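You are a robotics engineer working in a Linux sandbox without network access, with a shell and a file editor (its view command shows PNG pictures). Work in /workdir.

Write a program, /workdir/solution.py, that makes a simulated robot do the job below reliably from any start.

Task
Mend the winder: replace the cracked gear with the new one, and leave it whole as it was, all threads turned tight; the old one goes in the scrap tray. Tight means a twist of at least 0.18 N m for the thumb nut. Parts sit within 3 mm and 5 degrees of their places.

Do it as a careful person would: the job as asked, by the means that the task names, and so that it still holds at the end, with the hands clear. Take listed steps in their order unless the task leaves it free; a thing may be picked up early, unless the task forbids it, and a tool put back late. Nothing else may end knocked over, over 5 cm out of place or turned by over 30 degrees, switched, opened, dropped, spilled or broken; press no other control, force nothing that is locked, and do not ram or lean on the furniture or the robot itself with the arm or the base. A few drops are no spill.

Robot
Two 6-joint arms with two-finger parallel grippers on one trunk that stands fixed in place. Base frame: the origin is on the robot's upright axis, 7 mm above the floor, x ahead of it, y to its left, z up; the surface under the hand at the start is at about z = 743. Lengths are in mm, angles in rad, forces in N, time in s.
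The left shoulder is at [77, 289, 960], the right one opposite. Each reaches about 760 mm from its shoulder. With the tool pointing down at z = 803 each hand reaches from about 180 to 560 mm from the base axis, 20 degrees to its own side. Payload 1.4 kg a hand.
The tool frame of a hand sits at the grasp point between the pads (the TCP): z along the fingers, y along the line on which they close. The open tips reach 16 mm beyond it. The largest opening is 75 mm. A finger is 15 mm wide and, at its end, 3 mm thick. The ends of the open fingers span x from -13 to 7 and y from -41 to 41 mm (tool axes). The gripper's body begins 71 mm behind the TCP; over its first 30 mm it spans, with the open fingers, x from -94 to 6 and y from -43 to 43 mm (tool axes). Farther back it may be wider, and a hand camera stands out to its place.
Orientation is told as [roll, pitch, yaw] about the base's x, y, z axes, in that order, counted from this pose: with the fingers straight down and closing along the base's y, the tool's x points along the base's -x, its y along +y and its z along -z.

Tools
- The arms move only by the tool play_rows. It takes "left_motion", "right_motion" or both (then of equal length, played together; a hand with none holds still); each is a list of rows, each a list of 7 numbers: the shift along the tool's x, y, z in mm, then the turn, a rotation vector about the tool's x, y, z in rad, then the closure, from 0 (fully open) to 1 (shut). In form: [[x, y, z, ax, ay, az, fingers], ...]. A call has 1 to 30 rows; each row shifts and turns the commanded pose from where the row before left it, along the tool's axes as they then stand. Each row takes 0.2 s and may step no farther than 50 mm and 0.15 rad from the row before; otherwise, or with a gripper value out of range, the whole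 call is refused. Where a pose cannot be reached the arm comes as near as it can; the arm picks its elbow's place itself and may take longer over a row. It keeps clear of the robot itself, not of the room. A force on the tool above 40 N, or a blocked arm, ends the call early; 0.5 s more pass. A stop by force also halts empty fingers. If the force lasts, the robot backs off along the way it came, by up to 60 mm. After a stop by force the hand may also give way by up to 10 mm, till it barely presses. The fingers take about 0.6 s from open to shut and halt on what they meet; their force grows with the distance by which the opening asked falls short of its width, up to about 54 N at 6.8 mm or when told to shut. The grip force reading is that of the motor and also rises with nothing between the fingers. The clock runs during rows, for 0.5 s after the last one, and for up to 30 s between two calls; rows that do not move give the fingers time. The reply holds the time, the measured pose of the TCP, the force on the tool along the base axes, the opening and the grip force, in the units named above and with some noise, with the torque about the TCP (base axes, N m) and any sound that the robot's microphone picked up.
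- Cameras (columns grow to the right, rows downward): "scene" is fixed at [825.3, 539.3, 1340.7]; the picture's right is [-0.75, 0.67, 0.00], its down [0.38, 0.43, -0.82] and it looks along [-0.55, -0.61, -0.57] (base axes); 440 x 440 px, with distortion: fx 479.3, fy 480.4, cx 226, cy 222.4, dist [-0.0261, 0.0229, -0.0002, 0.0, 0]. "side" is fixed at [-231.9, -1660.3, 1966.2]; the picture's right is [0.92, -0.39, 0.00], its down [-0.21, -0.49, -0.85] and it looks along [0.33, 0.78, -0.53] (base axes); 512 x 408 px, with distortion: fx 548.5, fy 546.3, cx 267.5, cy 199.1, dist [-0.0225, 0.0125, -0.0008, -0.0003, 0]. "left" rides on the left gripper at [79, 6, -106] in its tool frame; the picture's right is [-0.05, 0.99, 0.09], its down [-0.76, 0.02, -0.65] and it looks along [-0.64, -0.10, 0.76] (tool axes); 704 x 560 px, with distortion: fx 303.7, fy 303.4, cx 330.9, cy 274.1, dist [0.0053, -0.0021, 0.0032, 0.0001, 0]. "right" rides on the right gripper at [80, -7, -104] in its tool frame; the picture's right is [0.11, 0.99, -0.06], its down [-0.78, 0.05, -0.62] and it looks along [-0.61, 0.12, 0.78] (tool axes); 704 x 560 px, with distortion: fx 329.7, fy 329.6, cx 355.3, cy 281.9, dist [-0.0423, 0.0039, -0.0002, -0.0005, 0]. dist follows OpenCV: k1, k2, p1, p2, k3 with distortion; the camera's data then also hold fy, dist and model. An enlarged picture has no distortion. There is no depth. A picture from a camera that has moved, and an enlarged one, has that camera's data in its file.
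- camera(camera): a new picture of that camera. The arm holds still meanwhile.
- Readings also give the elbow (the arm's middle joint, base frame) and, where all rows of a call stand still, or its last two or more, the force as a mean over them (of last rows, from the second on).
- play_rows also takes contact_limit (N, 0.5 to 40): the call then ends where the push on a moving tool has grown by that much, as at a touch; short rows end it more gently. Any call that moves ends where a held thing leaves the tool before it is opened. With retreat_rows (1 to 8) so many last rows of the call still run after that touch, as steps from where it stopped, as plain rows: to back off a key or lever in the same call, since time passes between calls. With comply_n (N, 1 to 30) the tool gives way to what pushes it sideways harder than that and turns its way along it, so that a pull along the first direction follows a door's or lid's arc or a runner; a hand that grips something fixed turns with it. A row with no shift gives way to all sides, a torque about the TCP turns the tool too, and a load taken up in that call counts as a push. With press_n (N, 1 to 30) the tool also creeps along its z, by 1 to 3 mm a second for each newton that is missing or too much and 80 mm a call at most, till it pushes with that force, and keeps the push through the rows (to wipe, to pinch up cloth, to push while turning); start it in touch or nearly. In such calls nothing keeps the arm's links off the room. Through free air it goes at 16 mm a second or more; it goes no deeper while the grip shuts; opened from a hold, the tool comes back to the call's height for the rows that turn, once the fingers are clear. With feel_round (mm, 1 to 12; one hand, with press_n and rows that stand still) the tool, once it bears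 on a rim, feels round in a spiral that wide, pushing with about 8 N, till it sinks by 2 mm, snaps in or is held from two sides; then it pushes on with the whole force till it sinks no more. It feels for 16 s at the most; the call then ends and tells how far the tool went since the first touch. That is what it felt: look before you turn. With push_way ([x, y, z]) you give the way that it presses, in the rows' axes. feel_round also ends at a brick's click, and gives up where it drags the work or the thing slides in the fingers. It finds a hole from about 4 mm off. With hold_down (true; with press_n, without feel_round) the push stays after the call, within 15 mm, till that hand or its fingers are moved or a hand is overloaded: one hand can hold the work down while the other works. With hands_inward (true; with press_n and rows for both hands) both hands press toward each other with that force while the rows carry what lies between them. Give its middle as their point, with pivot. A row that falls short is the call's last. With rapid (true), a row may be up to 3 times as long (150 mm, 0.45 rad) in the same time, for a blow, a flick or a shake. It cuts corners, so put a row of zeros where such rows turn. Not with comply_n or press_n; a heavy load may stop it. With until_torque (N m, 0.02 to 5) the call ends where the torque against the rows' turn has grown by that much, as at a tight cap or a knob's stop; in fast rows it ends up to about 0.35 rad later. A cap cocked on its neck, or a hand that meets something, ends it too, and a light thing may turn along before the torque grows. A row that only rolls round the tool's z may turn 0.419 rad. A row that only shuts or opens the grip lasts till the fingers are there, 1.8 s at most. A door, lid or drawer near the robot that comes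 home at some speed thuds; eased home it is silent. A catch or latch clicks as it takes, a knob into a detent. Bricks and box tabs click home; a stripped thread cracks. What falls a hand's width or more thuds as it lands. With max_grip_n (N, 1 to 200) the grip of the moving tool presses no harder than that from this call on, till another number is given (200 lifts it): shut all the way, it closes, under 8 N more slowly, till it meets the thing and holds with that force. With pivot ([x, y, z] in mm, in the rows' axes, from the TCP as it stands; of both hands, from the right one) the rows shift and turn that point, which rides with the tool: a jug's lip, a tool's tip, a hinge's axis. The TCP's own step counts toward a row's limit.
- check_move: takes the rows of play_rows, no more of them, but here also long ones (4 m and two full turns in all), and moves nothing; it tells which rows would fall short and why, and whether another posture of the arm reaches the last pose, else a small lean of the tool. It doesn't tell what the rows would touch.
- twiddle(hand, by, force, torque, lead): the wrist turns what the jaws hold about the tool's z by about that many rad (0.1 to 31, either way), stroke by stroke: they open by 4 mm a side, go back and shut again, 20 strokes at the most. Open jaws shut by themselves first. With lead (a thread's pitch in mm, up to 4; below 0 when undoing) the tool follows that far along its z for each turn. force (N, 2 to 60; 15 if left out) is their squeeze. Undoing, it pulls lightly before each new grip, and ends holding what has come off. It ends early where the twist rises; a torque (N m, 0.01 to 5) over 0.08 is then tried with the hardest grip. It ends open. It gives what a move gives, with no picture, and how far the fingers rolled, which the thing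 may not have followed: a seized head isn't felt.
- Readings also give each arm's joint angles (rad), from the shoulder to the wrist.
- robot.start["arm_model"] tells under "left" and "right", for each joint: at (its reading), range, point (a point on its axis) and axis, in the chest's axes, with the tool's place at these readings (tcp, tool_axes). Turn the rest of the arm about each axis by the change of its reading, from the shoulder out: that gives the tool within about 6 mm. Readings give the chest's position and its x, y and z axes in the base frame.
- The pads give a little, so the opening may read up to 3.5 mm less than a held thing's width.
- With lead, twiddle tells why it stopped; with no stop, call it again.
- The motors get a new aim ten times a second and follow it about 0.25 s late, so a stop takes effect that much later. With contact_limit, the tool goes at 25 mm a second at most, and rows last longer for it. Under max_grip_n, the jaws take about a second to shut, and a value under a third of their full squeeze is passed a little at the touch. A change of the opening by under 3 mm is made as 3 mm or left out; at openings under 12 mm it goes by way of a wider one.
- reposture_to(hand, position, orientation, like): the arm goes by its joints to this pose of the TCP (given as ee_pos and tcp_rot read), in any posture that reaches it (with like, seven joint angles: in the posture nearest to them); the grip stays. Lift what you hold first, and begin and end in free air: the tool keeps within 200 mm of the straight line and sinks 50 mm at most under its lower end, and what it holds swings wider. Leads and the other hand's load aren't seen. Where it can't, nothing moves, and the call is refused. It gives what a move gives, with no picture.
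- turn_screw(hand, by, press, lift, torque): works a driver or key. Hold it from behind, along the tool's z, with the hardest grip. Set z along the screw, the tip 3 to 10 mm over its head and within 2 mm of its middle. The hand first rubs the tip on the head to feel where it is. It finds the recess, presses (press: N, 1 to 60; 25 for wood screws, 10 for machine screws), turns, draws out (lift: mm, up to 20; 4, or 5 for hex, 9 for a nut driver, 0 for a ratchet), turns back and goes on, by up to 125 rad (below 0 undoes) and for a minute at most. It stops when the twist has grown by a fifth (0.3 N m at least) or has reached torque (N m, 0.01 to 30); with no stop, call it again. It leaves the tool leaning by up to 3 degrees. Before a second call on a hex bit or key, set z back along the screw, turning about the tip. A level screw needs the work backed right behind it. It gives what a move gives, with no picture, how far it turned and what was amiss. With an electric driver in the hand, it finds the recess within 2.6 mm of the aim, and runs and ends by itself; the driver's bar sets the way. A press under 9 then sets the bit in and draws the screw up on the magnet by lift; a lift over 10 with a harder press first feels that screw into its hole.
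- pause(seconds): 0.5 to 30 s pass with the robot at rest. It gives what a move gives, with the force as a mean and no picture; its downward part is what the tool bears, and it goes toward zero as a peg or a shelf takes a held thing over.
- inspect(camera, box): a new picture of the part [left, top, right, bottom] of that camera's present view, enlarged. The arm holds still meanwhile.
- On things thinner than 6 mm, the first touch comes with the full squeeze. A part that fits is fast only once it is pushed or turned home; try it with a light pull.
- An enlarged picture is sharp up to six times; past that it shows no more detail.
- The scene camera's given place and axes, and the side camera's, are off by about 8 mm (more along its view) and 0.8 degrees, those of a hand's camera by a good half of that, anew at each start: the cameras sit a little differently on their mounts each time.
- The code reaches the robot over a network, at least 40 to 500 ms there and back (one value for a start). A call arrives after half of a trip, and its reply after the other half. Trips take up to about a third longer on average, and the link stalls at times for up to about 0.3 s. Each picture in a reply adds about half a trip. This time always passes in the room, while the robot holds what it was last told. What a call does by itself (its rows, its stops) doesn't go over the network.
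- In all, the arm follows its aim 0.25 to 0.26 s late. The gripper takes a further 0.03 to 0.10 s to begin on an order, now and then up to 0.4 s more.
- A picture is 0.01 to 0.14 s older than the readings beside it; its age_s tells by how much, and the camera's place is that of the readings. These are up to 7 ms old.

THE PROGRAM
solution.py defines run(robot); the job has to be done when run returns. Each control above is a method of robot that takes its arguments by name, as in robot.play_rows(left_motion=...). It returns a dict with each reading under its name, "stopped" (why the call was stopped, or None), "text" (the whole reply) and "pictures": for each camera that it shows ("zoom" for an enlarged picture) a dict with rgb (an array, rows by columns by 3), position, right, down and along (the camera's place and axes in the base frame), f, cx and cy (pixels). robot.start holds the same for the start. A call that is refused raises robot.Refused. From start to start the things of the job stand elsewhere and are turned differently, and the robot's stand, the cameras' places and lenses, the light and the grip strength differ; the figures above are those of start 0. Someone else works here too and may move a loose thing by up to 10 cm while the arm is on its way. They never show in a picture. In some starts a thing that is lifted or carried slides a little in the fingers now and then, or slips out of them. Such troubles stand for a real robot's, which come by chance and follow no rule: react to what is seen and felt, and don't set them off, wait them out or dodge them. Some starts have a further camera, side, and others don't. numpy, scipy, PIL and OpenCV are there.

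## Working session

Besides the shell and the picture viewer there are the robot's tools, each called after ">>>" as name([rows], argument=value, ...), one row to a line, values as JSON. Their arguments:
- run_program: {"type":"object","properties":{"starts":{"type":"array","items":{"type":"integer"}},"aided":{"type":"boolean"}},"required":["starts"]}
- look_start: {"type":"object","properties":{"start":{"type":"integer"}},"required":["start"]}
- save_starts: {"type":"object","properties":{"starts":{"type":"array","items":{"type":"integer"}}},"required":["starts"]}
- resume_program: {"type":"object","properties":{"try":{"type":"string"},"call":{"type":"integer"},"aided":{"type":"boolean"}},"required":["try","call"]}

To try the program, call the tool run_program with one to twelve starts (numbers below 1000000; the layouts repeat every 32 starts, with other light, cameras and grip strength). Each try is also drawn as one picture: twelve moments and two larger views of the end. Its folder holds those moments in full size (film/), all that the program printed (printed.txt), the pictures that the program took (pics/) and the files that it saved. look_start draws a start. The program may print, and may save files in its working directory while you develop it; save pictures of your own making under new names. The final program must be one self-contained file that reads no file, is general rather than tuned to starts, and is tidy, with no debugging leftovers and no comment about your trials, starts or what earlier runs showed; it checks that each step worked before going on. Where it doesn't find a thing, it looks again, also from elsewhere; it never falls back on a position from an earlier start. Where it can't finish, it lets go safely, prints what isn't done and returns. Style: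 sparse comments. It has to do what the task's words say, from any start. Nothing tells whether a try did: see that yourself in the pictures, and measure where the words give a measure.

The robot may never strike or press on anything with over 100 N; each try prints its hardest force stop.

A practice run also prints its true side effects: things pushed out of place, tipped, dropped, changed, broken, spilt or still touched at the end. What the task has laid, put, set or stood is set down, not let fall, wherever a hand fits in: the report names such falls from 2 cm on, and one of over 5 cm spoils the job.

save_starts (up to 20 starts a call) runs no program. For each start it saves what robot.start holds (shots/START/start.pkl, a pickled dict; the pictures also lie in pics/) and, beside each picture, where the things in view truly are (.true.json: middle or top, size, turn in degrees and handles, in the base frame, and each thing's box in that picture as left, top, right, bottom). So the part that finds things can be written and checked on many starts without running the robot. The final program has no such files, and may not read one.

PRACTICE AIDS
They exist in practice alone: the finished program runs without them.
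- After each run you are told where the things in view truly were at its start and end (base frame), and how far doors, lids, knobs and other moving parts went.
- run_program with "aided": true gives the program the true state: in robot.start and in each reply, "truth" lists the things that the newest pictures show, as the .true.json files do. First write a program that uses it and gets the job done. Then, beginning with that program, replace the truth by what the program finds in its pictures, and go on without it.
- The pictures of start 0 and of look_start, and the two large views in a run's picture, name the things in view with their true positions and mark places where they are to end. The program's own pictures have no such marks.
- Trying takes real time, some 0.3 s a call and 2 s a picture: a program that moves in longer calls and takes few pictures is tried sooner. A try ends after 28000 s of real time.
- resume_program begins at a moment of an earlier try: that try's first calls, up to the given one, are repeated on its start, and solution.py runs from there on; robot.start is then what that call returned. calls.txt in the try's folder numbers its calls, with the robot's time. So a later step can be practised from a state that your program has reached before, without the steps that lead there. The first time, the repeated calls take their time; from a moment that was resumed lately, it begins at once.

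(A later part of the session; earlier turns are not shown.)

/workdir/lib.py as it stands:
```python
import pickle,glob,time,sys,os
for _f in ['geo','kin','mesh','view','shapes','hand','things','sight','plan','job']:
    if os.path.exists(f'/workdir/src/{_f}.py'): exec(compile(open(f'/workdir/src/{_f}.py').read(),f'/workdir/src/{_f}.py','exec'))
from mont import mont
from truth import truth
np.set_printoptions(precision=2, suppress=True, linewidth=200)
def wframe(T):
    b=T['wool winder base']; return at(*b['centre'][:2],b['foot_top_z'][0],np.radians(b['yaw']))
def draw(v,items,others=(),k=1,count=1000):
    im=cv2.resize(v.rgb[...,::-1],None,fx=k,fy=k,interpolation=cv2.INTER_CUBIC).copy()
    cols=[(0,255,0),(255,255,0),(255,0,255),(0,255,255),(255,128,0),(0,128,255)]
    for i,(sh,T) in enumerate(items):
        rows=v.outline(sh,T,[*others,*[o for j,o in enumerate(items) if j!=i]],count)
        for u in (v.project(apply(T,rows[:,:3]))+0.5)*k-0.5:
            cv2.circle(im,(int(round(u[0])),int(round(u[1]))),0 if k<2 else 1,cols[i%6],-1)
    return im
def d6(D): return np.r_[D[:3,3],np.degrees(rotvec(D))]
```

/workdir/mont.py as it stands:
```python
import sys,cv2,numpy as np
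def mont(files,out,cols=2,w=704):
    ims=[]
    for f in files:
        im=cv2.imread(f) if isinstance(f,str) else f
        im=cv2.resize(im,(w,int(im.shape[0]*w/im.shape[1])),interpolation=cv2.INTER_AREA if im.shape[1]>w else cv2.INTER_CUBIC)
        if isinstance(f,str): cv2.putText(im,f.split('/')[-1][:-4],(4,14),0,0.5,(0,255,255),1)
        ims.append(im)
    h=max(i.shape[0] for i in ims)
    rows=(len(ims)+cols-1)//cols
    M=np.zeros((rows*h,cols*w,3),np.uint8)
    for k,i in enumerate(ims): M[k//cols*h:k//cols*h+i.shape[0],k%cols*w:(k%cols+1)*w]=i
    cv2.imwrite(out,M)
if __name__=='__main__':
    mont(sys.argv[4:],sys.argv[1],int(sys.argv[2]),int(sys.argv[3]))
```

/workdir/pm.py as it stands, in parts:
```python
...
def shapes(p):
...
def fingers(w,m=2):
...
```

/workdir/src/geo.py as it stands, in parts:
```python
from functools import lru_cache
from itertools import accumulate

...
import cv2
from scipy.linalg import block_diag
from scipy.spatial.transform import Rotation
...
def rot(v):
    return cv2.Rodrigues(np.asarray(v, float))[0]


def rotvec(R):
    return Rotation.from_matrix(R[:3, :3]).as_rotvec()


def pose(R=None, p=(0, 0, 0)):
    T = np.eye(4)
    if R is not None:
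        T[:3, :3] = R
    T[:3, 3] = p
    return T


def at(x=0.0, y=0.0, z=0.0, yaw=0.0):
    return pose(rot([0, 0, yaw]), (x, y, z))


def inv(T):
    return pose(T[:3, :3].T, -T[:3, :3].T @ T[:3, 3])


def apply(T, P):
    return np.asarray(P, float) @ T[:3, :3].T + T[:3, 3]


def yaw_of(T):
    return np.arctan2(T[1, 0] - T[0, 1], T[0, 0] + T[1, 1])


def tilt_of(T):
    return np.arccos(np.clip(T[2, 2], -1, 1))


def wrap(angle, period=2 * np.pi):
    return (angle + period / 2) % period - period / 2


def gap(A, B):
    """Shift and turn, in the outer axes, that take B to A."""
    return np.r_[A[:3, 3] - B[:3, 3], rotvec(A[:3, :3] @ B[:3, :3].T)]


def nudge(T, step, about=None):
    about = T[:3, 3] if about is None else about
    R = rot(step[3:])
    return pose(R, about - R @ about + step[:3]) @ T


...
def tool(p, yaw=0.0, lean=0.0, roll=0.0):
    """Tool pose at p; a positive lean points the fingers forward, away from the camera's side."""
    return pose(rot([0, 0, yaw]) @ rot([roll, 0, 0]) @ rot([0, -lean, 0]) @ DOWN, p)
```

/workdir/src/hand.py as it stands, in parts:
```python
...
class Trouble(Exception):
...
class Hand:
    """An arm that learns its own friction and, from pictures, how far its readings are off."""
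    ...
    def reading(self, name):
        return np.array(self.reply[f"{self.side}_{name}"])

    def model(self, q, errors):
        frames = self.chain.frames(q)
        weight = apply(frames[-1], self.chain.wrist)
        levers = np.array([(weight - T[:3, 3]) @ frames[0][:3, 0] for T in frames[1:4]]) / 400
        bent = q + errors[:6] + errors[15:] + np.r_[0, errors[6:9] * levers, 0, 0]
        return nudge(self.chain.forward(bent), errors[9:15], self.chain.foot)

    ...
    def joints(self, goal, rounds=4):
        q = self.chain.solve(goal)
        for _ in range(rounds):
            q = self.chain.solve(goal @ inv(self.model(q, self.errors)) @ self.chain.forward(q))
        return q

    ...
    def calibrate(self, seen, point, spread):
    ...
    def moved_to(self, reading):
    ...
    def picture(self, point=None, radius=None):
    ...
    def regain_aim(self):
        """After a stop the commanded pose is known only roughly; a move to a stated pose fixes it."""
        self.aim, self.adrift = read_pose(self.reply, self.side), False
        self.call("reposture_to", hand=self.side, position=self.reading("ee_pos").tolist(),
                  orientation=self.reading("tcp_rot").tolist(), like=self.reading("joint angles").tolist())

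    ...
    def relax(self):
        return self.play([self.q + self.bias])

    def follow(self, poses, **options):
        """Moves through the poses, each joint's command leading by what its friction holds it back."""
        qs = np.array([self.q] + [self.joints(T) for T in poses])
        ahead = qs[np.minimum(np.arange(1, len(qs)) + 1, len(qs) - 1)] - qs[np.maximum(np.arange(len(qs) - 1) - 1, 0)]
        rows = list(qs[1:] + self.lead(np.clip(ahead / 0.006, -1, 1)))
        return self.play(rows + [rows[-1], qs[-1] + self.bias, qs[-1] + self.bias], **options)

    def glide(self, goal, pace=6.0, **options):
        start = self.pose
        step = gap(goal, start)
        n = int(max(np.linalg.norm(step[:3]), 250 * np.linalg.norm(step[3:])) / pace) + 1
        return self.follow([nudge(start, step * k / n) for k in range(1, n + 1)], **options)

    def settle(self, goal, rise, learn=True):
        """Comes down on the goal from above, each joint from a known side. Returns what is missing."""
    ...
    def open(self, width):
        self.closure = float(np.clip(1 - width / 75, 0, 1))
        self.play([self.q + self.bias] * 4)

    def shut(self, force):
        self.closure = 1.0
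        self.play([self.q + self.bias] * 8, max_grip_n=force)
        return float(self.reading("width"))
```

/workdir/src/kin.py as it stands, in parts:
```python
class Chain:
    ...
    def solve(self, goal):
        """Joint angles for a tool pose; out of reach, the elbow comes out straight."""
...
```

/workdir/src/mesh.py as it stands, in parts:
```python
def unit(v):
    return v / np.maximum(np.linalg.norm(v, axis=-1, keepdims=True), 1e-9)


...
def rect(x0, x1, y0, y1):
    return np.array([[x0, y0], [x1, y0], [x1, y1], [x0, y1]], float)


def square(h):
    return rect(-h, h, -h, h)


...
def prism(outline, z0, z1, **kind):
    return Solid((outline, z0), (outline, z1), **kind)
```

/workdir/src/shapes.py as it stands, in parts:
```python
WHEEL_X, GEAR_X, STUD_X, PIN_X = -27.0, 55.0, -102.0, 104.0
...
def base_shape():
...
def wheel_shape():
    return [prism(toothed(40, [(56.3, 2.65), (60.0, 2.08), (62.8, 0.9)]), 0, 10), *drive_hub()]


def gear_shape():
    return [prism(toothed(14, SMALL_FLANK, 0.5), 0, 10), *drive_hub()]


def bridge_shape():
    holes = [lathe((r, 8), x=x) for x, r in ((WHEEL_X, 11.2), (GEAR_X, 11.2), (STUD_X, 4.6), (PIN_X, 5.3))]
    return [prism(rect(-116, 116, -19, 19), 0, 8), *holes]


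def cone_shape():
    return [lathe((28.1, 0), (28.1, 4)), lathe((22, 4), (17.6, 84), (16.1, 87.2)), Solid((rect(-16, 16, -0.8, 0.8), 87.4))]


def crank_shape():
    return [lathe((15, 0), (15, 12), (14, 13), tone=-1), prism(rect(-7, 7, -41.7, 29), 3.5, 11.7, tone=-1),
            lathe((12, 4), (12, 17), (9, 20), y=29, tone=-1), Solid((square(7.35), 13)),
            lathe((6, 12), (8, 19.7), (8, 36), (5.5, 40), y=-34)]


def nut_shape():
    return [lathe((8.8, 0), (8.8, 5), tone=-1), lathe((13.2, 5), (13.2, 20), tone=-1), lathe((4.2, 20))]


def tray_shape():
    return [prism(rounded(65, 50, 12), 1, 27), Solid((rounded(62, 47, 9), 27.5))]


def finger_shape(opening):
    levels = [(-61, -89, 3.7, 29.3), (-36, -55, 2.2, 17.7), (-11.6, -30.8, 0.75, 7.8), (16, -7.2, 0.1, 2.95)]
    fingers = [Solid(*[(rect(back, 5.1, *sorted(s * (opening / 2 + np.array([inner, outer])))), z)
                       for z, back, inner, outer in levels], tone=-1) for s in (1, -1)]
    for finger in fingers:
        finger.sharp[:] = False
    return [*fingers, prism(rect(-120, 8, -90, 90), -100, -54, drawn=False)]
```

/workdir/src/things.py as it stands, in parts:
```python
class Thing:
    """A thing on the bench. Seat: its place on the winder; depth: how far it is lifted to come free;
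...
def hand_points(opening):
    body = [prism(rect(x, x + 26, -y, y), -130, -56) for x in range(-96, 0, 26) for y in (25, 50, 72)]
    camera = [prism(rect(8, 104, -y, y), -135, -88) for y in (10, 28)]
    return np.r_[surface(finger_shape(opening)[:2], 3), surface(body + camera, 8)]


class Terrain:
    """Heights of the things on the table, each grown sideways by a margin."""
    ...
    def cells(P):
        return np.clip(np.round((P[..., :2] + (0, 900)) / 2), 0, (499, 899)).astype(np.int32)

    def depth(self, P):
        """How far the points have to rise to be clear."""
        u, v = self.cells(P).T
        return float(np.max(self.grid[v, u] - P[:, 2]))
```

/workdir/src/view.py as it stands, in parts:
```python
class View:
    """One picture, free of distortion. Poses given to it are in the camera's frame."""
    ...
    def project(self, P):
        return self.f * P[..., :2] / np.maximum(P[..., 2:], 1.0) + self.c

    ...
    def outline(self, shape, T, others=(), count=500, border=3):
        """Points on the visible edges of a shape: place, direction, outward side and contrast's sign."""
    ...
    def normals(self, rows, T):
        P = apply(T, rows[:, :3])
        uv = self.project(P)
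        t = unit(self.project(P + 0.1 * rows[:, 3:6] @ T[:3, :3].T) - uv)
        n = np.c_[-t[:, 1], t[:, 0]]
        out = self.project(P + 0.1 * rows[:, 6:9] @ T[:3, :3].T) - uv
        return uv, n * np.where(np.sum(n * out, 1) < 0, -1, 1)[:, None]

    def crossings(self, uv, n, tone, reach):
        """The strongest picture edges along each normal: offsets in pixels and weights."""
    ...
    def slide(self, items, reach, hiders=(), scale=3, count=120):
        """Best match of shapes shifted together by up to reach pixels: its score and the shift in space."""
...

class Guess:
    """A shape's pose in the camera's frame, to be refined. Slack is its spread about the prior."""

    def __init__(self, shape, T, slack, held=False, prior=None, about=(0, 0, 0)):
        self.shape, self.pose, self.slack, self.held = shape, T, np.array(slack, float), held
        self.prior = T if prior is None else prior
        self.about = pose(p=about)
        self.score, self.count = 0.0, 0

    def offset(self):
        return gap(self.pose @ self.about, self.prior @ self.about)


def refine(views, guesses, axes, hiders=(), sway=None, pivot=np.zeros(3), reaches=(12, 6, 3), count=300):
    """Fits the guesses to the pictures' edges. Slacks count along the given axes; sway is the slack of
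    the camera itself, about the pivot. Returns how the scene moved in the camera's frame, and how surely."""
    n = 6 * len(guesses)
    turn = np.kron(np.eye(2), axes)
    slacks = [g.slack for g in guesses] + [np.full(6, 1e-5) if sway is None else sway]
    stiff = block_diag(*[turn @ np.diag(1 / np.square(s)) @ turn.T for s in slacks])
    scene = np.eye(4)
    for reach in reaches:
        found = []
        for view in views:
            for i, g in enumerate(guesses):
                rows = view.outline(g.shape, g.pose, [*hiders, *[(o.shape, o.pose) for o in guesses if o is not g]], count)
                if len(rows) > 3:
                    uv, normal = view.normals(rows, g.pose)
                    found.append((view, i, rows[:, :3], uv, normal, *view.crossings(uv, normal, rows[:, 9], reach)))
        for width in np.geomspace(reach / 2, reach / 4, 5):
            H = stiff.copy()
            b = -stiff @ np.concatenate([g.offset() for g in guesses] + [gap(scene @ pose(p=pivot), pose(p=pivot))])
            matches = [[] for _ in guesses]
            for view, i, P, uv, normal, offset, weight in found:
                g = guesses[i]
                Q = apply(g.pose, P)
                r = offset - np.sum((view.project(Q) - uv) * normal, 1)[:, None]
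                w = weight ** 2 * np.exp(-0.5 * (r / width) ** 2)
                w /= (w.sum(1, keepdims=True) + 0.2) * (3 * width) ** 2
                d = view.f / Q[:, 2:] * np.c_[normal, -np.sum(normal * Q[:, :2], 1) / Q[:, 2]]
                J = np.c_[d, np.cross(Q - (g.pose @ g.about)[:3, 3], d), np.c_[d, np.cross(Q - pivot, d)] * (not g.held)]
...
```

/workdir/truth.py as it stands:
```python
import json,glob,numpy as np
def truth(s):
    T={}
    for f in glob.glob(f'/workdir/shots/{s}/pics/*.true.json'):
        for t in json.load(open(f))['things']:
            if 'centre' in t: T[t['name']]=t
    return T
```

```bash
cd /workdir && ./py - <<'EOF'
s=open('/workdir/src/view.py').read()
b=s.index('class Guess')
s=s[:b]+'''class Guess:
    """A shape's pose in the camera's frame, to be refined. Slack is its spread about the prior."""

    def __init__(self, shape, T, slack, prior=None, about=(0, 0, 0)):
        self.shape, self.pose, self.slack = shape, T, np.array(slack, float)
        self.prior = T if prior is None else prior
        self.about = pose(p=about)
        self.score, self.count = 0.0, 0

    def offset(self):
        return gap(self.pose @ self.about, self.prior @ self.about)


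def refine(view, guesses, axes, hiders=(), sway=(1e-5,) * 6, pivot=np.zeros(3), reaches=(12, 6, 3), count=200):
    """Fits the guesses to the picture's edges. Slacks count along the given axes; sway is the slack of
    them all together, about the pivot. Returns how they moved together, and how surely."""
    n = 6 * len(guesses)
    turn = np.kron(np.eye(2), axes)
    stiff = block_diag(*[turn @ np.diag(1 / np.square(s)) @ turn.T for s in [*[g.slack for g in guesses], sway]])
    scene = np.eye(4)
    for reach in reaches:
        found = []
        for i, g in enumerate(guesses):
            rows = view.outline(g.shape, g.pose, [*hiders, *[(o.shape, o.pose) for o in guesses if o is not g]], count)
            g.score, g.count = 0.0, len(rows)
            if len(rows) > 3:
                uv, normal = view.normals(rows, g.pose)
                found.append((i, g, rows, uv, normal, *view.crossings(uv, normal, rows[:, 9], reach)))
        for width in np.geomspace(reach / 2, reach / 4, 5):
            H = stiff.copy()
            b = -stiff @ np.concatenate([g.offset() for g in guesses] + [gap(scene @ pose(p=pivot), pose(p=pivot))])
            for i, g, rows, uv, normal, offset, weight in found:
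                Q = apply(g.pose, rows[:, :3])
                r = offset - np.sum((view.project(Q) - uv) * normal, 1)[:, None]
                w = weight ** 2 * np.exp(-0.5 * (r / width) ** 2)
                w /= (w.sum(1, keepdims=True) + 0.2) * (3 * width) ** 2
                d = view.f / Q[:, 2:] * np.c_[normal, -np.sum(normal * Q[:, :2], 1) / Q[:, 2]]
                J = np.c_[d, np.cross(Q - (g.pose @ g.about)[:3, 3], d), d, np.cross(Q - pivot, d)]
                k = np.r_[6 * i:6 * i + 6, n:n + 6]
                H[np.ix_(k, k)] += J.T @ (J * w.sum(1)[:, None])
                b[k] += J.T @ (w * r).sum(1)
                g.score = float(np.mean((weight * np.exp(-0.5 * (r / 1.3) ** 2)).max(1)))
            step = np.linalg.solve(H, b)
            shift = nudge(np.eye(4), step[n:], pivot)
            scene = shift @ scene
            for g, own in zip(guesses, step[:n].reshape(-1, 6)):
                g.pose, g.prior = shift @ nudge(g.pose, own, (g.pose @ g.about)[:3, 3]), shift @ g.prior
    return scene, np.sqrt(np.diag(turn.T @ np.linalg.inv(H)[n:, n:] @ turn))
'''
open('/workdir/src/view.py','w').write(s)
EOF
cat >> src/shapes.py <<'EOF'


def leaflet_shape():
    return [prism(rect(-260, 260, y, 200), 0, 2 * y + 30, drawn=False) for y in range(0, 130, 15)]
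EOF
cat > src/sight.py <<'EOF'


GOOD = 0.45


class Sight:
    """What is known of the things on the bench, kept up to date from the hands' cameras."""

    def __init__(self, robot):
        self.robot = robot
        self.hands = [Hand(robot, side) for side in ("left", "right")]
        self.base = Thing("winder", base_shape(), at())
        self.wheel = Thing("large gear", wheel_shape(), at(WHEEL_X, 0, 20))
        self.old = Thing("cracked gear", gear_shape(), at(GEAR_X, 0, 20), 32, 21, 12.5, np.pi)
        self.new = Thing("new gear", gear_shape(), at(GEAR_X, 0, 20), 32, 21, 12.5, np.pi, seated=False)
        self.bridge = Thing("bridge", bridge_shape(), at(0, 0, 33), 20, 38, 1.0)
        self.nut = Thing("thumb nut", nut_shape(), at(STUD_X, 0, 41), 10, 27, 5, 0)
        self.crank = Thing("crank", crank_shape(), at(WHEEL_X, 0, 42), 11, 30, 2.5)
        self.cone = Thing("cone", cone_shape(), at(GEAR_X, 0, 42), 11, 39, 45, np.pi)
        self.tray = Thing("scrap tray", tray_shape())
        self.leaflet = Thing("leaflet", leaflet_shape())
        self.things = [self.base, self.wheel, self.old, self.new, self.bridge, self.nut, self.crank, self.cone,
                       self.tray, self.leaflet]

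    @property
    def table(self):
        return self.base.pose[2, 3]

    def known(self, *but):
        return [t for t in self.things if t.pose is not None and t not in but]

    def move_winder(self, T):
        for thing in self.things[::-1]:
            if thing.seated:
                thing.pose = T @ (thing.seat if thing.pose is None else inv(self.base.pose) @ thing.pose)

    def hiders(self, hand, *but):
        eye = inv(hand.camera)
        return [(finger_shape(float(hand.reading("width"))), inv(hand.mount)),
                *[(t.shape, eye @ t.pose) for t in self.known(self.leaflet, *but)]]

    def check_mount(self, hand):
        """Finds where the camera truly sits, from how it sees the fingers."""
        hand.open(38)
        view = hand.picture(apply(hand.pose, (-10, 0, 0)), 45)
        shape, told = finger_shape(float(hand.reading("width"))), inv(hand.told_mount)
        guesses = []
        for z in (-12, -6, 0, 6, 12):
            T = at(z=z) @ told
            guesses.append(Guess(shape, view.slide([(shape, T)], 90)[1] @ T, [5, 5, 7, 0.004, 0.004, 0.004], told))
            refine(view, guesses[-1:], np.eye(3))
        best = max(guesses, key=lambda g: g.score)
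        if best.score < GOOD:
            raise Trouble(f"the {hand.side} camera doesn't show the fingers")
        hand.mount = inv(best.pose)

    def match_winder(self, hand, view, point):
        """The best fit of the winder near where it is expected: score, shift, its spread, and the parts' fits."""
        eye, doubt = inv(hand.camera), hand.doubt(point)
        pivot = apply(eye, point)
        parts = [t for t in self.known() if t.seated]
        hiders = self.hiders(hand, *parts)
        reach = int(np.clip((5 + 3 * doubt[:3].max()) * view.f / pivot[2], 12, 240))
        twist = min(doubt[3:].max(), 0.05)
        best = None
        for turn in (0, twist, -twist, 2 * twist, -2 * twist):
            start = nudge(np.eye(4), np.r_[0, 0, 0, turn * unit(pivot)], pivot)
            start = view.slide([(t.shape, start @ eye @ t.pose) for t in parts], reach, hiders, 3 + reach // 100)[1] @ start
            guesses = {t: Guess(t.shape, start @ eye @ t.pose, self.seat_slack(t)) for t in parts}
            shift, spread = refine(view, list(guesses.values()), eye[:3, :3], hiders, 2 * doubt + ([3] * 3 + [0.01] * 3),
                                   pivot, (16, 12, 6, 3) if reach > 60 else (10, 6, 3))
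            score = sum(g.score * g.count for g in guesses.values()) / (sum(g.count for g in guesses.values()) + 30)
            if best is None or score > best[0]:
                best = score, shift @ start, spread, guesses
            if score > GOOD + 0.08:
                break
        return best

    def seat_slack(self, thing):
        if thing is self.base:
            return [1e-5] * 6
        return [0.3, 0.3, 4 if thing is self.nut else 0.1, 0.002, 0.002, 0.003 if thing is self.bridge else 0.03]

    def sight_winder(self, hand, view, point):
        score, shift, spread, guesses = self.match_winder(hand, view, point)
        if score < GOOD:
            return False
        camera = hand.camera @ inv(shift)
        hand.calibrate(camera @ inv(hand.mount), point, np.hypot(spread, [0.15] * 3 + [0.002] * 3))
        for thing, guess in guesses.items():
            if guess.score > GOOD and guess.count > 60 and thing in (self.wheel, self.old, self.new, self.crank, self.cone):
                thing.pose = thing.pose @ at(yaw=yaw_of(inv(thing.pose) @ camera @ guess.pose))
        return True

    def match(self, hand, view, thing, starts, reach):
        """The best fit of one thing within reach, in mm, of any of the given poses: score and pose."""
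        eye = inv(hand.camera)
        hiders = self.hiders(hand, thing)
        if thing is hand.held:
            across = hand.pose[:3, 1] * [1, 1, 0]
            axes, about = rot([0, 0, np.arctan2(-across[0], across[1])]), apply(inv(hand.grip), (0, 0, 10))
            slack = [3, 0.7, 2, 0.02, 0.06, 0.02 if thing is self.bridge else 0.1]
        else:
            axes, about, slack = np.eye(3), (0, 0, 0), [reach, reach, 2, 0.01, 0.01, 0.2]
        tried = []
        for T in starts:
            T = eye @ T
            score, shift = view.slide([(thing.shape, T)], int(min(reach * view.f / max(T[2, 3], 50), 300)), hiders)
            tried.append((score, Guess(thing.shape, shift @ T, slack, T, about)))
        guesses = [g for _, g in sorted(tried, key=lambda t: -t[0])[:4]] + [Guess(thing.shape, eye @ starts[0], slack, None, about)]
        for guess in guesses:
            refine(view, [guess], eye[:3, :3] @ axes, hiders)
        best = max(guesses, key=lambda g: g.score * g.count / (g.count + 10))
        return best.score * best.count / (best.count + 10), hand.camera @ best.pose

    def look(self, hand, thing, point=None, radius=None, reach=8):
        """Takes a close picture and updates the hand and the thing from it. Tells whether the thing was seen."""
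        point = thing.middle if point is None else point
        near = np.all(np.abs(apply(inv(self.base.pose), point)[:2]) < (125, 70))
        view = hand.picture(point, radius or max(thing.radius + 10, 70 if near else 40))
        if near and not self.sight_winder(hand, view, point):
            return False
        if thing is self.base:
            return True
        if thing is hand.held:
            thing.pose = hand.pose @ hand.grip
        score, T = self.match(hand, view, thing, [thing.pose], reach)
        if score > GOOD and not thing.seated:
            thing.pose = T
            if thing is hand.held:
                hand.grip = inv(hand.pose) @ T
        return score > GOOD
EOF
cat > exp/t_sight.py <<'EOF'
from lib import *
class R: pass
for st in (0,14):
    S=pickle.load(open(f'shots/{st}/start.pkl','rb'));r=R();r.start=S
    B=Sight(r);B.move_winder(wframe(truth(st)))
    SH=pickle.load(open(f'runs/006_start{st}/shots.pkl','rb'))
    ims=[]
    for s in SH:
        h=B.hands[s['side']=='right'];v=View(s['pic']);h.moved_to(v.pose@inv(h.told_mount));h.reply={h.side+'_width':s['w']}
        t=time.time()
        if s['tag']=='fing':
            h.open=lambda w:0;h.picture=lambda *a:v;B.check_mount(h);print('mount',d6(inv(h.told_mount)@h.mount))
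        elif s['tag']=='all':
            P=apply(B.base.pose,[0,0,40]);A=h.pose;d=h.doubt(A[:3,3])
            sc=B.match_winder(h,v,P);t=time.time()-t
            ok=B.sight_winder(h,v,P);print(st,h.side,ok,round(sc[0],2),[round(g.score,2) for g in sc[3].values()],gap(h.pose,A)*[1,1,1,57,57,57],d[:3],round(t,2))
EOF
./py exp/t_sight.py
```

```text
mount [-3.04 -2.11 -2.77  0.5   0.03 -0.23]
0 right True 0.72 [0.79, 0.74, 0.31, 0.74, 0.73, 0.76, 0.75] [ 0.3  -3.55 -0.8   0.42  0.07  1.6 ] [21.61 20.96 22.63] 0.19
0 right True 0.71 [0.8, 0.74, 0.3, 0.79, 0.7, 0.73, 0.7] [-0.89  2.25  0.05  0.11 -0.13  0.28] [3.12 2.26 1.37] 0.16
0 right True 0.72 [0.83, 0.72, 0.22, 0.83, 0.62, 0.77, 0.75] [-0.18 -0.05  1.27  0.33 -0.09  0.03] [2.25 2.95 1.36] 0.16
0 right True 0.71 [0.77, 0.71, 0.25, 0.76, 0.66, 0.76, 0.74] [-0.28  0.36  0.07  0.33  0.11 -0.15] [1.36 1.56 0.95] 0.16
0 right True 0.71 [0.8, 0.74, 0.2, 0.76, 0.0, 0.77, 0.73] [ 0.54  0.56 -0.18 -0.01 -0.2   0.1 ] [0.67 0.78 0.56] 0.16
0 right True 0.73 [0.72, 0.8, 0.06, 0.8, 0.7, 0.74, 0.77] [-0.2   2.1  -1.06  0.4   0.23  0.12] [1.71 2.27 2.35] 0.17
0 right True 0.7 [0.75, 0.71, 0.34, 0.75, 0.75, 0.75, 0.72] [ 0.37 -1.27 -1.08 -0.27  0.11 -0.08] [1.63 1.56 1.13] 0.17
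0 right True 0.7 [0.8, 0.75, 0.29, 0.8, 0.66, 0.74, 0.67] [-1.41  1.76 -0.21  0.1   0.15  0.37] [1.09 1.41 0.99] 0.17
0 right True 0.7 [0.81, 0.74, 0.23, 0.8, 0.69, 0.72, 0.66] [ 0.22 -0.22  0.23 -0.09 -0.15  0.06] [1.19 1.52 0.97] 0.16
0 right True 0.73 [0.81, 0.74, 0.31, 0.77, 0.73, 0.77, 0.76] [ 0.34 -1.21 -0.46 -0.2   0.08 -0.21] [1.52 1.48 1.15] 0.17
0 right True 0.69 [0.72, 0.73, 0.25, 0.79, 0.66, 0.71, 0.73] [-1.15  1.24 -0.31  0.04  0.06  0.24] [1.42 1.58 1.15] 0.17
0 right True 0.72 [0.74, 0.74, 0.17, 0.8, 0.0, 0.74, 0.74] [-0.04  0.22  0.15  0.08 -0.    0.01] [1.17 1.6  0.97] 0.16
0 right True 0.69 [0.8, 0.75, 0.31, 0.78, 0.65, 0.79, 0.64] [-0.75  1.23 -0.25  0.12  0.1   0.2 ] [1.2  1.45 0.9 ] 0.16
0 right True 0.7 [0.83, 0.75, 0.29, 0.77, 0.65, 0.74, 0.71] [-0.18 -0.58  0.81 -0.06 -0.   -0.06] [1.13 1.35 1.18] 0.15
mount [-0.16  4.11 -7.31  0.56  0.21  0.02]
0 left True 0.72 [0.8, 0.74, 0.11, 0.74, 0.0, 0.66, 0.77] [ 2.43  2.91 -4.18  1.95 -0.38  0.93] [23.1  23.1  26.63] 0.16
0 left True 0.72 [0.73, 0.76, 0.21, 0.86, 0.69, 0.72, 0.77] [-1.87 -1.73  0.17 -0.05 -0.19 -0.34] [4.21 2.53 4.39] 0.16
0 left True 0.73 [0.77, 0.72, 0.03, 0.7, 0.85, 0.72, 0.78] [ 0.65  0.73  0.8  -0.13 -0.08  0.02] [1.82 2.31 1.56] 0.15
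0 left True 0.73 [0.76, 0.69, 0.0, 0.87, 0.74, 0.73, 0.74] [ 0.41  0.91 -0.99 -0.   -0.08 -0.01] [1.62 2.02 1.63] 0.14
0 left True 0.73 [0.8, 0.73, 0.25, 0.82, 0.71, 0.71, 0.77] [-0.49 -0.88  0.75 -0.05 -0.19 -0.14] [1.25 1.38 0.94] 0.16
0 left True 0.73 [0.8, 0.71, 0.2, 0.82, 0.68, 0.71, 0.79] [-0.61 -0.63  0.14 -0.03  0.06 -0.21] [1.39 1.49 1.29] 0.16
0 left True 0.71 [0.81, 0.73, 0.16, 0.79, 0.68, 0.72, 0.76] [ 0.68  2.66 -0.98  0.26  0.03  0.24] [1.38 1.46 1.09] 0.16
0 left True 0.73 [0.85, 0.73, 0.21, 0.83, 0.63, 0.71, 0.74] [ 0.63  0.39 -1.11  0.12  0.06  0.08] [1.74 1.47 1.19] 0.16
0 left True 0.72 [0.76, 0.76, 0.16, 0.8, 0.67, 0.71, 0.78] [-0.05 -0.66  0.17 -0.03 -0.05 -0.11] [1.24 1.37 0.92] 0.16
0 left True 0.73 [0.78, 0.75, 0.17, 0.84, 0.73, 0.72, 0.76] [-0.01 -0.18  0.08 -0.02  0.01 -0.03] [1.18 1.32 0.93] 0.16
0 left True 0.73 [0.77, 0.76, 0.11, 0.85, 0.76, 0.7, 0.75] [ 1.76  0.92 -0.46  0.05 -0.14  0.3 ] [1.64 1.45 1.14] 0.15
0 left True 0.73 [0.83, 0.72, 0.24, 0.8, 0.72, 0.73, 0.77] [-1.67 -1.31 -0.79  0.06  0.13 -0.37] [1.3  1.32 0.91] 0.16
0 left True 0.7 [0.82, 0.74, 0.19, 0.8, 0.57, 0.7, 0.76] [-0.64 -1.12  0.31 -0.   -0.22 -0.19] [1.58 1.41 1.07] 0.16
0 left True 0.74 [0.84, 0.7, 0.19, 0.84, 0.74, 0.74, 0.77] [ 0.05 -0.58  0.01  0.03 -0.09 -0.09] [1.21 1.25 0.82] 0.15
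mount [-4.77  0.1  -5.03  0.33  0.03  0.04]
14 right True 0.65 [0.74, 0.67, 0.29, 0.69, 0.71, 0.67, 0.64] [  0.79 -10.93  -4.17  -1.87   1.66  -1.45] [21.44 20.84 22.4 ] 0.18
14 right True 0.64 [0.77, 0.64, 0.23, 0.69, 0.66, 0.67, 0.62] [-0.23  2.71 -0.17  0.18 -0.34  0.23] [3.02 2.09 1.5 ] 0.16
14 right True 0.65 [0.77, 0.63, 0.26, 0.74, 0.59, 0.69, 0.61] [ 2.17  2.29  0.45  0.66 -0.13 -0.02] [2.71 2.79 1.58] 0.16
14 right True 0.65 [0.77, 0.62, 0.16, 0.65, 0.67, 0.7, 0.68] [ 0.14  0.19  0.61  0.25 -0.05 -0.24] [1.32 1.47 0.9 ] 0.16
14 right True 0.65 [0.79, 0.59, 0.2, 0.66, 0.62, 0.7, 0.67] [ 0.74  0.61 -0.12 -0.01 -0.24  0.13] [0.64 0.7  0.51] 0.16
14 right True 0.67 [0.7, 0.74, 0.06, 0.64, 0.66, 0.68, 0.74] [-0.31  2.26  0.29  0.55  0.16  0.09] [1.36 1.83 1.41] 0.16
14 right True 0.66 [0.75, 0.67, 0.24, 0.73, 0.7, 0.7, 0.63] [ 0.31 -1.67 -1.02 -0.35 -0.01 -0.08] [1.54 1.54 1.09] 0.16
14 right True 0.64 [0.73, 0.7, 0.15, 0.64, 0.63, 0.68, 0.62] [-1.12  1.79 -0.05  0.16  0.11  0.36] [1.08 1.38 1.  ] 0.16
14 right True 0.64 [0.74, 0.66, 0.14, 0.71, 0.61, 0.68, 0.64] [-0.17 -0.6   0.34 -0.19 -0.08  0.03] [1.09 1.38 0.87] 0.16
14 right True 0.66 [0.77, 0.64, 0.26, 0.73, 0.7, 0.68, 0.65] [ 0.31 -1.32 -0.42 -0.24  0.06 -0.24] [1.43 1.46 1.06] 0.16
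14 right True 0.65 [0.77, 0.7, 0.14, 0.71, 0.63, 0.67, 0.64] [-1.18  1.38  0.22  0.02  0.04  0.28] [1.21 1.62 1.1 ] 0.16
14 right True 0.64 [0.76, 0.67, 0.2, 0.66, 0.67, 0.67, 0.6] [ 1.44 -2.5  -0.38 -0.19 -0.08 -0.41] [0.99 1.2  0.84] 0.17
14 right True 0.66 [0.7, 0.69, 0.07, 0.71, 0.62, 0.65, 0.69] [ 0.6   0.46 -1.11  0.08  0.04  0.  ] [1.11 1.45 0.87] 0.17
14 right True 0.65 [0.81, 0.69, 0.23, 0.73, 0.6, 0.66, 0.61] [ 0.11 -0.29  0.03  0.13  0.05 -0.13] [1.1  1.26 0.8 ] 0.16
mount [-1.72 -1.05  5.06  0.32  0.05 -0.03]
14 left True 0.73 [0.87, 0.76, 0.25, 0.8, 0.69, 0.72, 0.77] [-5.15 -4.95  3.04 -2.72 -2.2   1.7 ] [20.48 20.15 22.33] 0.18
14 left True 0.74 [0.81, 0.82, 0.09, 0.83, 0.0, 0.7, 0.76] [  2.69  -3.53 -11.04   0.13   0.35  -0.04] [4.75 4.14 7.95] 0.18
14 left True 0.72 [0.82, 0.76, 0.19, 0.8, 0.67, 0.74, 0.76] [-0.95 -3.19  2.2  -0.15 -0.28 -0.3 ] [1.96 2.27 1.44] 0.15
14 left True 0.73 [0.82, 0.68, 0.23, 0.81, 0.78, 0.76, 0.73] [ 0.74 -0.93  0.59 -0.12 -0.18 -0.05] [1.54 1.63 1.17] 0.16
14 left True 0.72 [0.85, 0.75, 0.12, 0.83, 0.68, 0.72, 0.71] [ 0.44  0.75  0.74  0.01 -0.2   0.19] [1.35 1.53 1.02] 0.15
14 left True 0.73 [0.82, 0.77, 0.13, 0.82, 0.72, 0.73, 0.76] [-0.73 -1.64 -0.21 -0.08  0.15 -0.26] [1.42 1.71 1.3 ] 0.16
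14 left True 0.72 [0.82, 0.76, 0.16, 0.81, 0.66, 0.73, 0.79] [ 0.15  1.89 -0.8   0.22  0.14  0.2 ] [1.44 1.47 1.16] 0.16
14 left True 0.72 [0.85, 0.74, 0.21, 0.76, 0.71, 0.74, 0.75] [-1.85  0.05  0.71  0.01 -0.06 -0.05] [1.85 1.51 1.31] 0.16
14 left True 0.73 [0.84, 0.74, 0.18, 0.82, 0.75, 0.72, 0.75] [-0.53 -1.12  0.4  -0.03 -0.07 -0.18] [1.31 1.61 1.07] 0.15
14 left True 0.73 [0.85, 0.76, 0.2, 0.83, 0.74, 0.71, 0.75] [-0.08 -0.39  0.03 -0.    0.01 -0.08] [1.26 1.54 1.05] 0.16
14 left True 0.72 [0.86, 0.73, 0.14, 0.79, 0.68, 0.73, 0.74] [ 0.02  0.84  1.04  0.02 -0.29  0.2 ] [1.78 1.49 1.28] 0.16
14 left True 0.71 [0.8, 0.7, 0.23, 0.78, 0.73, 0.72, 0.76] [-2.42 -1.42  0.12  0.06  0.09 -0.42] [1.41 1.4  1.01] 0.16
14 left True 0.73 [0.86, 0.73, 0.16, 0.82, 0.77, 0.72, 0.72] [-0.15 -0.94  0.84  0.02 -0.26 -0.2 ] [1.27 1.47 0.99] 0.16
14 left True 0.68 [0.78, 0.72, 0.23, 0.74, 0.65, 0.71, 0.71] [-0.86  0.09  0.88  0.06 -0.07 -0.06] [1.55 1.48 1.1 ] 0.15
```

```bash
cd /workdir && cat > src/plan.py <<'EOF'


Plan = namedtuple("Plan", "cost hand grasp goal")


def grasp_on(thing, yaw, lean):
    G = tool((0, 0, 0), yaw, lean)
    pad, tips = apply(G, (-2.5, 0, 11)), apply(G, [(-7.2, 0, 16), (5.1, 0, 16)])
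    return at(-pad[0], -pad[1], thing.pinch - tips[:, 2].min()) @ G


def strain(hand, T, rise):
    """How awkward a tool pose is for the arm; infinite if it can't rise that far from there."""
    cost = 0.0
    for z in (rise, 0):
        q = hand.joints(at(z=z) @ T, 1)
        room = hand.chain.room(q)
        if room < 0.08:
            return np.inf
        cost += 0.015 / room + 0.06 * q[5] ** 2 + 0.15 * q[4] ** 2
    return cost


class Planner(Sight):
    def opening(self, thing):
        return min(75, thing.width + 24)

    def grasps(self, thing):
        yaws = (0, np.pi) if thing is self.bridge else np.arange(24) * np.pi / 12
        return [(2 * (lean - 0.3) ** 2, grasp_on(thing, yaw, lean)) for yaw in yaws for lean in np.arange(-1, 6) * 0.15]

    def options(self, thing, T, choices=None):
        """The ways to hold the thing at this pose, the easiest first."""
        others = Terrain(self.known(thing), self.table, 6)
        own = Terrain([thing], -np.inf, 2)
        P = hand_points(self.opening(thing))
        rise = thing.high[2] - thing.pinch + 15 if thing.depth < 20 else thing.depth + 15
        found = []
        for cost, hand, grasp, _ in choices or [Plan(c, h, G, None) for c, G in self.grasps(thing) for h in self.hands]:
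            cost += strain(hand, T @ grasp, rise)
            if cost < np.inf and others.depth(apply(T @ grasp, P)) < 1 and own.depth(apply(thing.pose @ grasp, P)) < 0:
                found.append(Plan(cost, hand, grasp, T))
        return sorted(found, key=lambda p: p.cost)

    def direct(self, thing, start, goals):
        choices = self.options(thing, start)
        plans = [p for goal in goals for p in self.options(thing, goal, choices)] if choices else []
        return min(plans, key=lambda p: p.cost, default=None)

    def seats(self, thing):
        turns = np.arange(0, 2 * np.pi - 0.01, thing.period or np.pi / 3)
        return [self.base.pose @ thing.seat @ at(yaw=turn) for turn in turns]

    def tray_places(self):
        return [self.tray.pose @ at(z=TRAY_FLOOR, yaw=k * np.pi / 4) for k in range(8)]

    def clear_table(self):
        """The cells of the terrain's grid where the table is bare."""
        v, u = np.mgrid[:900, :500]
        x, y, _ = apply(inv(self.base.pose), np.dstack([2 * u, 2 * v - 900, 0 * u])).transpose(2, 0, 1)
        return (y > -140) & (y < 80) & (np.abs(x) < 320)

    def headroom(self, thing):
        """How high a parked thing may stand on each cell without being in the way later."""
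        later = [(t, self.direct(t, t.pose, self.seats(t))) for t in (self.new, self.old, self.bridge, self.nut, self.crank)
                 if t is not thing and (t.seated or t is self.new)]
        P = [apply(p.goal @ p.grasp, hand_points(60)) for _, p in later if p]
        P += [apply(t.pose @ p.grasp, hand_points(60)) for t, p in later if p]
        if self.bridge.seated and self.old.seated and thing is not self.bridge:
            for plan in islice(self.spots(self.bridge), 1):
                P += [apply(plan.goal @ plan.grasp, hand_points(60)), apply(plan.goal, self.bridge.points)]
        P = np.concatenate(P or [np.zeros((1, 3))])
        bare = self.clear_table() & (Terrain(self.known(thing), self.table, 0).grid < self.table + 1)
        roof = np.where(bare, 200, 0).astype(np.float32)
        np.minimum.at(roof, tuple(Terrain.cells(P).T[::-1]), P[:, 2] - self.table - 10)
        return cv2.erode(roof, cv2.getStructuringElement(cv2.MORPH_ELLIPSE, (13, 13)))

    def spots(self, thing, near=None):
        """Plans to stand the thing on the table, the better ones first."""
        roof, choices = self.headroom(thing), self.options(thing, thing.pose)[:8]
        room = cv2.distanceTransform((roof > thing.high[2]).astype(np.uint8), cv2.DIST_L2, 3) * 2
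        terrain, P = Terrain(self.known(thing), self.table, 10), hand_points(self.opening(thing))
        near = thing.pose[:3, 3] if near is None else near
        places = apply(self.base.pose, [(x, y, 0) for x in range(-360, 361, 15) for y in range(-200, 100, 10)])
        found = []
        for yaw in yaw_of(self.base.pose) + np.arange(24) * np.pi / 12:
            u, v = np.moveaxis(Terrain.cells(places[:, None] + apply(at(yaw=yaw), thing.points[::3])), 2, 0)
            for place, free in zip(places, room[v, u].min(1)):
                if free > 0:
                    cost = np.linalg.norm((place - near)[:2]) / 500 + 3 / (free + 5) + 0.1 * wrap(yaw - yaw_of(thing.pose)) ** 2
                    found.append((cost, at(*place, yaw)))
        found.sort(key=lambda f: f[0])
        for k in range(0, len(found), 150):
            plans = [Plan(cost + c + strain(hand, goal @ grasp, 60), hand, grasp, goal)
                     for cost, goal in found[k:k + 150] for c, hand, grasp, _ in choices
                     if terrain.depth(apply(goal @ grasp, P)) < 0]
            yield from sorted([p for p in plans if p.cost < np.inf], key=lambda p: p.cost)[:3]

    def travel(self, hand, goal, clearance=8):
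        """Takes the hand and its load over all that is in the way, to just above the goal."""
        terrain = Terrain(self.known(hand.held), self.table, 16)
        P = np.r_[hand_points(round(float(hand.reading("width")))), hand_points(0)]
        if hand.held:
            P = np.r_[P, apply(hand.grip, hand.held.points)]

        def lifted(T):
            for _ in range(20):
                T = at(z=max(0, terrain.depth(apply(T, P)) + clearance)) @ T
                q = hand.joints(T, 2)
                if hand.chain.room(q) > 0.04:
                    return T
                T = nudge(T, np.r_[0, 0, 0, rot([0, 0, q[0]]) @ (0, -0.05, 0)])
            raise Trouble(f"the {hand.side} arm can't reach far enough")

        def line(A, B, pace):
            step = gap(B, A)
            n = int(max(np.linalg.norm(step[:3]), 230 * np.linalg.norm(step[3:])) / pace) + 1
            return [nudge(A, step * k / n) for k in range(1, n + 1)]

        start, end = lifted(hand.pose), lifted(goal)
        if hand.adrift:
            hand.follow(line(hand.pose, at(z=15) @ start, 12))
            hand.regain_aim()
        a, b = hand.joints(start), hand.joints(end)
        n = int(np.max(np.abs(b - a) / (0.055, 0.06, 0.08, 0.1, 0.1, 0.11))) + 2
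        across = [hand.model(q, hand.errors) for q in np.linspace(a, b, n + 1)]
        tops = maximum_filter1d([T[2, 3] + terrain.depth(apply(T, P)) + clearance + 4 for T in across], 3)
        across = [lifted(at(z=max(0, z - T[2, 3])) @ T) for z, T in zip(tops, across)]
        return hand.follow(line(hand.pose, across[0], 12) + across + line(across[-1], end, 12))
EOF
cat > src/job.py <<'EOF'


class Job(Planner):
    def rest(self, hand):
        side = np.sign(hand.chain.foot[1])
        goal = tool((290, 370 * side, self.table + 200), 0.3 * side, 0.15)
        if np.linalg.norm(gap(goal, hand.pose)[:3]) > 40:
            self.travel(hand, goal)

    def use(self, hand):
        for other in self.hands:
            if other is not hand:
                self.rest(other)

    def reach_for(self, hand, thing, grasp):
        self.use(hand)
        hand.closure = 1 - self.opening(thing) / 75
        self.travel(hand, thing.pose @ grasp)
        if not self.look(hand, thing) and not thing.seated:
            raise Trouble(f"the {thing.name} isn't seen")
        rise = gap(hand.pose, thing.pose @ grasp)[2]
        for _ in range(4):
            hand.settle(thing.pose @ grasp, rise)
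            self.look(hand, thing)
            miss = gap(thing.pose @ grasp, hand.pose)
            log("reach miss", miss * DEG)
            if np.linalg.norm(miss[:2]) < 1.5 and abs(miss[2]) < 1.2:
                break

    def take(self, hand, thing, force=35):
        width = hand.shut(force)
        log("width", width)
        if not -6 < width - thing.width < 4:
            raise Trouble(f"the fingers missed the {thing.name}")
        hand.held, hand.grip, thing.seated = thing, inv(hand.pose) @ thing.pose, False

    def lift(self, hand, height):
        hand.glide(at(z=height) @ hand.pose, 4)
        self.look(hand, hand.held)

    def release(self, hand):
        thing = hand.held
        hand.relax()
        hand.held = None
        hand.open(self.opening(thing))

    def set_down(self, hand, goal):
        thing = hand.held
        self.travel(hand, goal @ inv(hand.grip))
        self.look(hand, thing)
        miss = hand.settle(at(z=-4) @ goal @ inv(hand.grip), gap(thing.pose, goal)[2] + 4, learn=False)
        log("set down miss", miss * DEG)
        self.release(hand)
        thing.pose = at(*thing.pose[:3, 3], yaw_of(thing.pose))
        self.travel(hand, hand.pose)
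        self.look(hand, thing)

    def park(self, thing):
        plan = next(self.spots(thing))
        self.reach_for(plan.hand, thing, plan.grasp)
        self.take(plan.hand, thing)
        self.lift(plan.hand, thing.depth + 10)
        self.set_down(plan.hand, plan.goal)
EOF
cat > src/dev.py <<'EOF'


import pickle, time, os
np.set_printoptions(precision=2, suppress=True, linewidth=200)
DEG = np.array([1, 1, 1, 57.3, 57.3, 57.3])
LOG = open('log.txt', 'w')
ST = dict(call=0, truth={}, t0=time.time())
def log(*a): print(f"[{ST['call']}]", *a, file=LOG, flush=True)
def d6(D): return np.r_[D[:3, 3], np.degrees(rotvec(D))]
NAMES = {'winder': 'wool winder base', 'bridge': 'gear bridge', 'cone': 'winding cone'}
class Spy:
    def __init__(s, r):
        s.r = r; s.start = r.start; s.Refused = r.Refused; s.note(r.start)
    def note(s, rep):
        for t in rep.get('truth') or []:
            if 'centre' in t: ST['truth'][t['name']] = dict(t, call=ST['call'])
    def __getattr__(s, name):
        def f(**k):
            ST['call'] += 1
            rep = getattr(s.r, name)(**k); s.note(rep)
            for p in (rep.get('pictures') or {}).values(): ST['pic'] = p
            extra = [l for l in rep['text'].split('\n') if l and not l.startswith(('t:', 'left_', 'right_', 'chest', 'left joints allow', 'right joints allow'))]
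            if extra and name not in ('inspect', 'camera'): log('   TEXT', name, extra)
            return rep
        return f
def true_pose(name):
    t = ST['truth'][NAMES.get(name, name)]
    return at(*t['centre'][:2], t['foot_top_z'][0], np.radians(t['yaw']))
def true_str(name):
    t = ST['truth'].get(NAMES.get(name, name))
    return '' if not t or t['call'] != ST['call'] else f"TRUE {t['centre'][:2]} {t['foot_top_z'][0]} yaw {t['yaw']} tilt {t['tilt']}"
def pstr(T): return f"{T[:3, 3].round(1)} yaw {np.degrees(yaw_of(T)):.1f} tilt {np.degrees(tilt_of(T)):.1f}"
def snap(job, hand, tag=''):
    with open('snaps.pkl', 'ab') as f:
        pickle.dump(dict(call=ST['call'], tag=tag, side=hand.side, camera=hand.camera, mount=hand.mount, width=float(hand.reading('width')),
                         q=hand.q, errors=hand.errors, cov=hand.cov, held=hand.held and hand.held.name, grip=hand.grip,
                         poses={t.name: t.pose for t in job.known()}, seated=[t.name for t in job.known() if t.seated],
                         truth={k: v for k, v in ST['truth'].items()}), f)
def wrap_method(cls, name, after):
    old = getattr(cls, name)
    def f(self, *a, **k):
        r = old(self, *a, **k); after(self, r, *a, **k); return r
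    setattr(cls, name, f)
def _look(self, r, hand, thing, *a, **k):
    snap(self, hand, thing.name)
    log('LOOK', hand.side, thing.name, r, ST.pop('w', ''), ST.pop('m', ''), pstr(thing.pose), true_str(thing.name))
wrap_method(Sight, 'look', _look)
def _mw(self, r, hand, view, point):
    c = hand.camera
    ST['w'] = f"W {r[0]:.2f} {(gap(c @ inv(r[1]) @ inv(c) @ pose(p=point), pose(p=point)) * DEG).round(1)}"
wrap_method(Sight, 'match_winder', _mw)
def _m(self, r, hand, view, thing, starts, *a, **k): ST['m'] = f"M {r[0]:.2f} {(gap(r[1], starts[0]) * DEG).round(1)}"
wrap_method(Sight, 'match', _m)
wrap_method(Hand, 'settle', lambda self, r, *a, **k: log('  settle', self.side, (r * DEG).round(1), 'fr', (self.friction * 1e3).round(), 'b', (self.bias * 1e3).round(), 'F', self.reading('ft_force')))
def aided_survey(job):
    job.move_winder(true_pose('winder'))
    job.new.pose, job.tray.pose = true_pose('new gear'), true_pose('scrap tray')
    job.leaflet.pose = true_pose('leaflet') @ at(y=-97)
    for hand in job.hands:
        job.check_mount(hand); hand.open(75)
        job.look(hand, job.base)
EOF
echo "TRAY_FLOOR = 4.0" > /tmp/x; sed -i '/^WHEEL_X/r /tmp/x' src/shapes.py
sed -i 's/^from functools import lru_cache/from collections import namedtuple\nfrom functools import lru_cache/; s/^from itertools import accumulate/from itertools import accumulate, islice/; s/^from scipy.linalg import block_diag/from scipy.linalg import block_diag\nfrom scipy.ndimage import maximum_filter1d/' src/geo.py
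cat > build.sh <<'EOF'
#!/bin/bash
# build.sh            -> final program;  build.sh exp/x.py -> dev build with that run()
cd /workdir/src
cat geo.py kin.py mesh.py view.py shapes.py hand.py things.py sight.py $(ls search.py 2>/dev/null) plan.py job.py > ../solution.py
cd ..
if [ -n "$1" ]; then cat src/dev.py "$@" >> solution.py; fi
python3 -m py_compile solution.py && wc -l solution.py
EOF
chmod +x build.sh
cat > exp/e6.py <<'EOF'
def run(robot):
    job = Job(Spy(robot)); aided_survey(job)
    job.park(job.cone); job.park(job.crank)
    nut = job.nut
    plan = job.options(nut, nut.pose)[0]; hand = plan.hand
    G = lambda a, z=0: job.base.pose @ nut.seat @ at(z=z, yaw=a) @ plan.grasp
    job.reach_for(hand, nut, at(yaw=-0.8) @ plan.grasp)
    for k in range(6):
        hand.shut(30); log('w', hand.reading('width'), gap(hand.pose, G(-.8)) * DEG)
        A = hand.pose
        for a0, a1 in ([(0, .1), (.1, .2), (.2, .4), (.4, 1.6)] if k == 0 else [(0, 1.6)]):
            path = [nudge(A, np.r_[0, 0, 0, 0, 0, a], nut.pose[:3, 3]) for a in np.arange(a0 + .1, a1 + .01, .1)]
            hand.follow(path); log('stroke', gap(hand.pose, path[-1]) * DEG, hand.reading('ft_force'), hand.reading('ft_torque'), hand.reading('width'))
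        hand.open(52)
        hand.follow([G(a) for a in np.arange(.7, -.81, -.1)]); log('back', gap(hand.pose, G(-.8)) * DEG)
        job.look(hand, nut)
    log('time', time.time() - ST['t0'], time.process_time())
EOF
./build.sh exp/e6.py
```

```text
1060 solution.py
```

>>> run_program(starts=[0], aided=true)

```text
start 0: the program ran to its end; ended at 186 s after 79 calls; force stops 0; side effects: none; picture: runs/008_start0/film.png
truly, at the start (base frame, mm): wool winder base middle [425.0, -14.0, 788.0], turned -75.0 degrees; large gear middle [418.0, 13.0, 779.0], turned -75.0 degrees; new gear middle [520.0, -218.0, 759.0], turned -104.0 degrees; gear bridge middle [425.0, -14.0, 780.0], turned -75.0 degrees; crank middle [418.0, 12.0, 805.0], turned -75.0 degrees; winding cone middle [439.0, -67.0, 829.0], turned -75.0 degrees; thumb nut middle [399.0, 85.0, 794.0], turned -75.0 degrees; cracked gear middle [442.0, -66.0, 779.0], turned -75.0 degrees; scrap tray top [442.0, 270.0, 747.0], turned -85.0 degrees; scrap tray middle [442.0, 270.0, 757.0], turned -85.0 degrees; leaflet middle [659.0, 37.0, 876.0], turned -79.0 degrees; pen cap middle [578.0, -317.0, 750.0], turned -46.0 degrees; felt pen middle [622.0, -275.0, 749.0], turned -46.0 degrees; thread take-up lever middle [749.0, 173.0, 1015.0], slid to 0.0 (shut 0.0, open 34.0)
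truly, at the end (base frame, mm): wool winder base middle [425.0, -14.0, 788.0], turned -75.0 degrees; large gear middle [418.0, 13.0, 779.0], turned -75.0 degrees; new gear middle [520.0, -218.0, 759.0], turned -104.0 degrees; gear bridge middle [424.0, -13.0, 780.0], turned -75.0 degrees; crank middle [338.0, 152.0, 763.0], turned -76.0 degrees; winding cone middle [414.0, -218.0, 787.0], turned -90.0 degrees; thumb nut middle [399.0, 85.0, 796.0], turned 107.0 degrees; cracked gear middle [441.0, -66.0, 779.0], turned -75.0 degrees; scrap tray top [442.0, 270.0, 747.0], turned -85.0 degrees; scrap tray middle [442.0, 270.0, 757.0], turned -85.0 degrees; leaflet middle [659.0, 37.0, 876.0], turned -79.0 degrees; pen cap middle [578.0, -317.0, 750.0], turned -46.0 degrees; bobbin cover middle [750.0, 163.0, 815.0], slid to 0.0 (shut 0.0, open 32.0); bobbin middle [763.0, 165.0, 807.0], turned -79.0 degrees; bobbin tray middle [690.0, 344.0, 749.0], turned -79.0 degrees; felt pen middle [622.0, -275.0, 749.0], turned -46.0 degrees
truly, parts that move: thread take-up lever slides from 0 (shut) to 34 (open) mm: 0 at the start, 0 to 0 on the way, 0 at the end; stitch selector dial turns from 0 (shut) to 180 (open) degrees: 60 at the start, 60 to 60 on the way, 60 at the end; stitch length dial turns from 0 (shut) to 200 (open) degrees: 100 at the start, 100 to 100 on the way, 100 at the end; bobbin cover slides from 0 (shut) to 32 (open) mm: 0 at the start, 0 to 0 on the way, 0 at the end
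```

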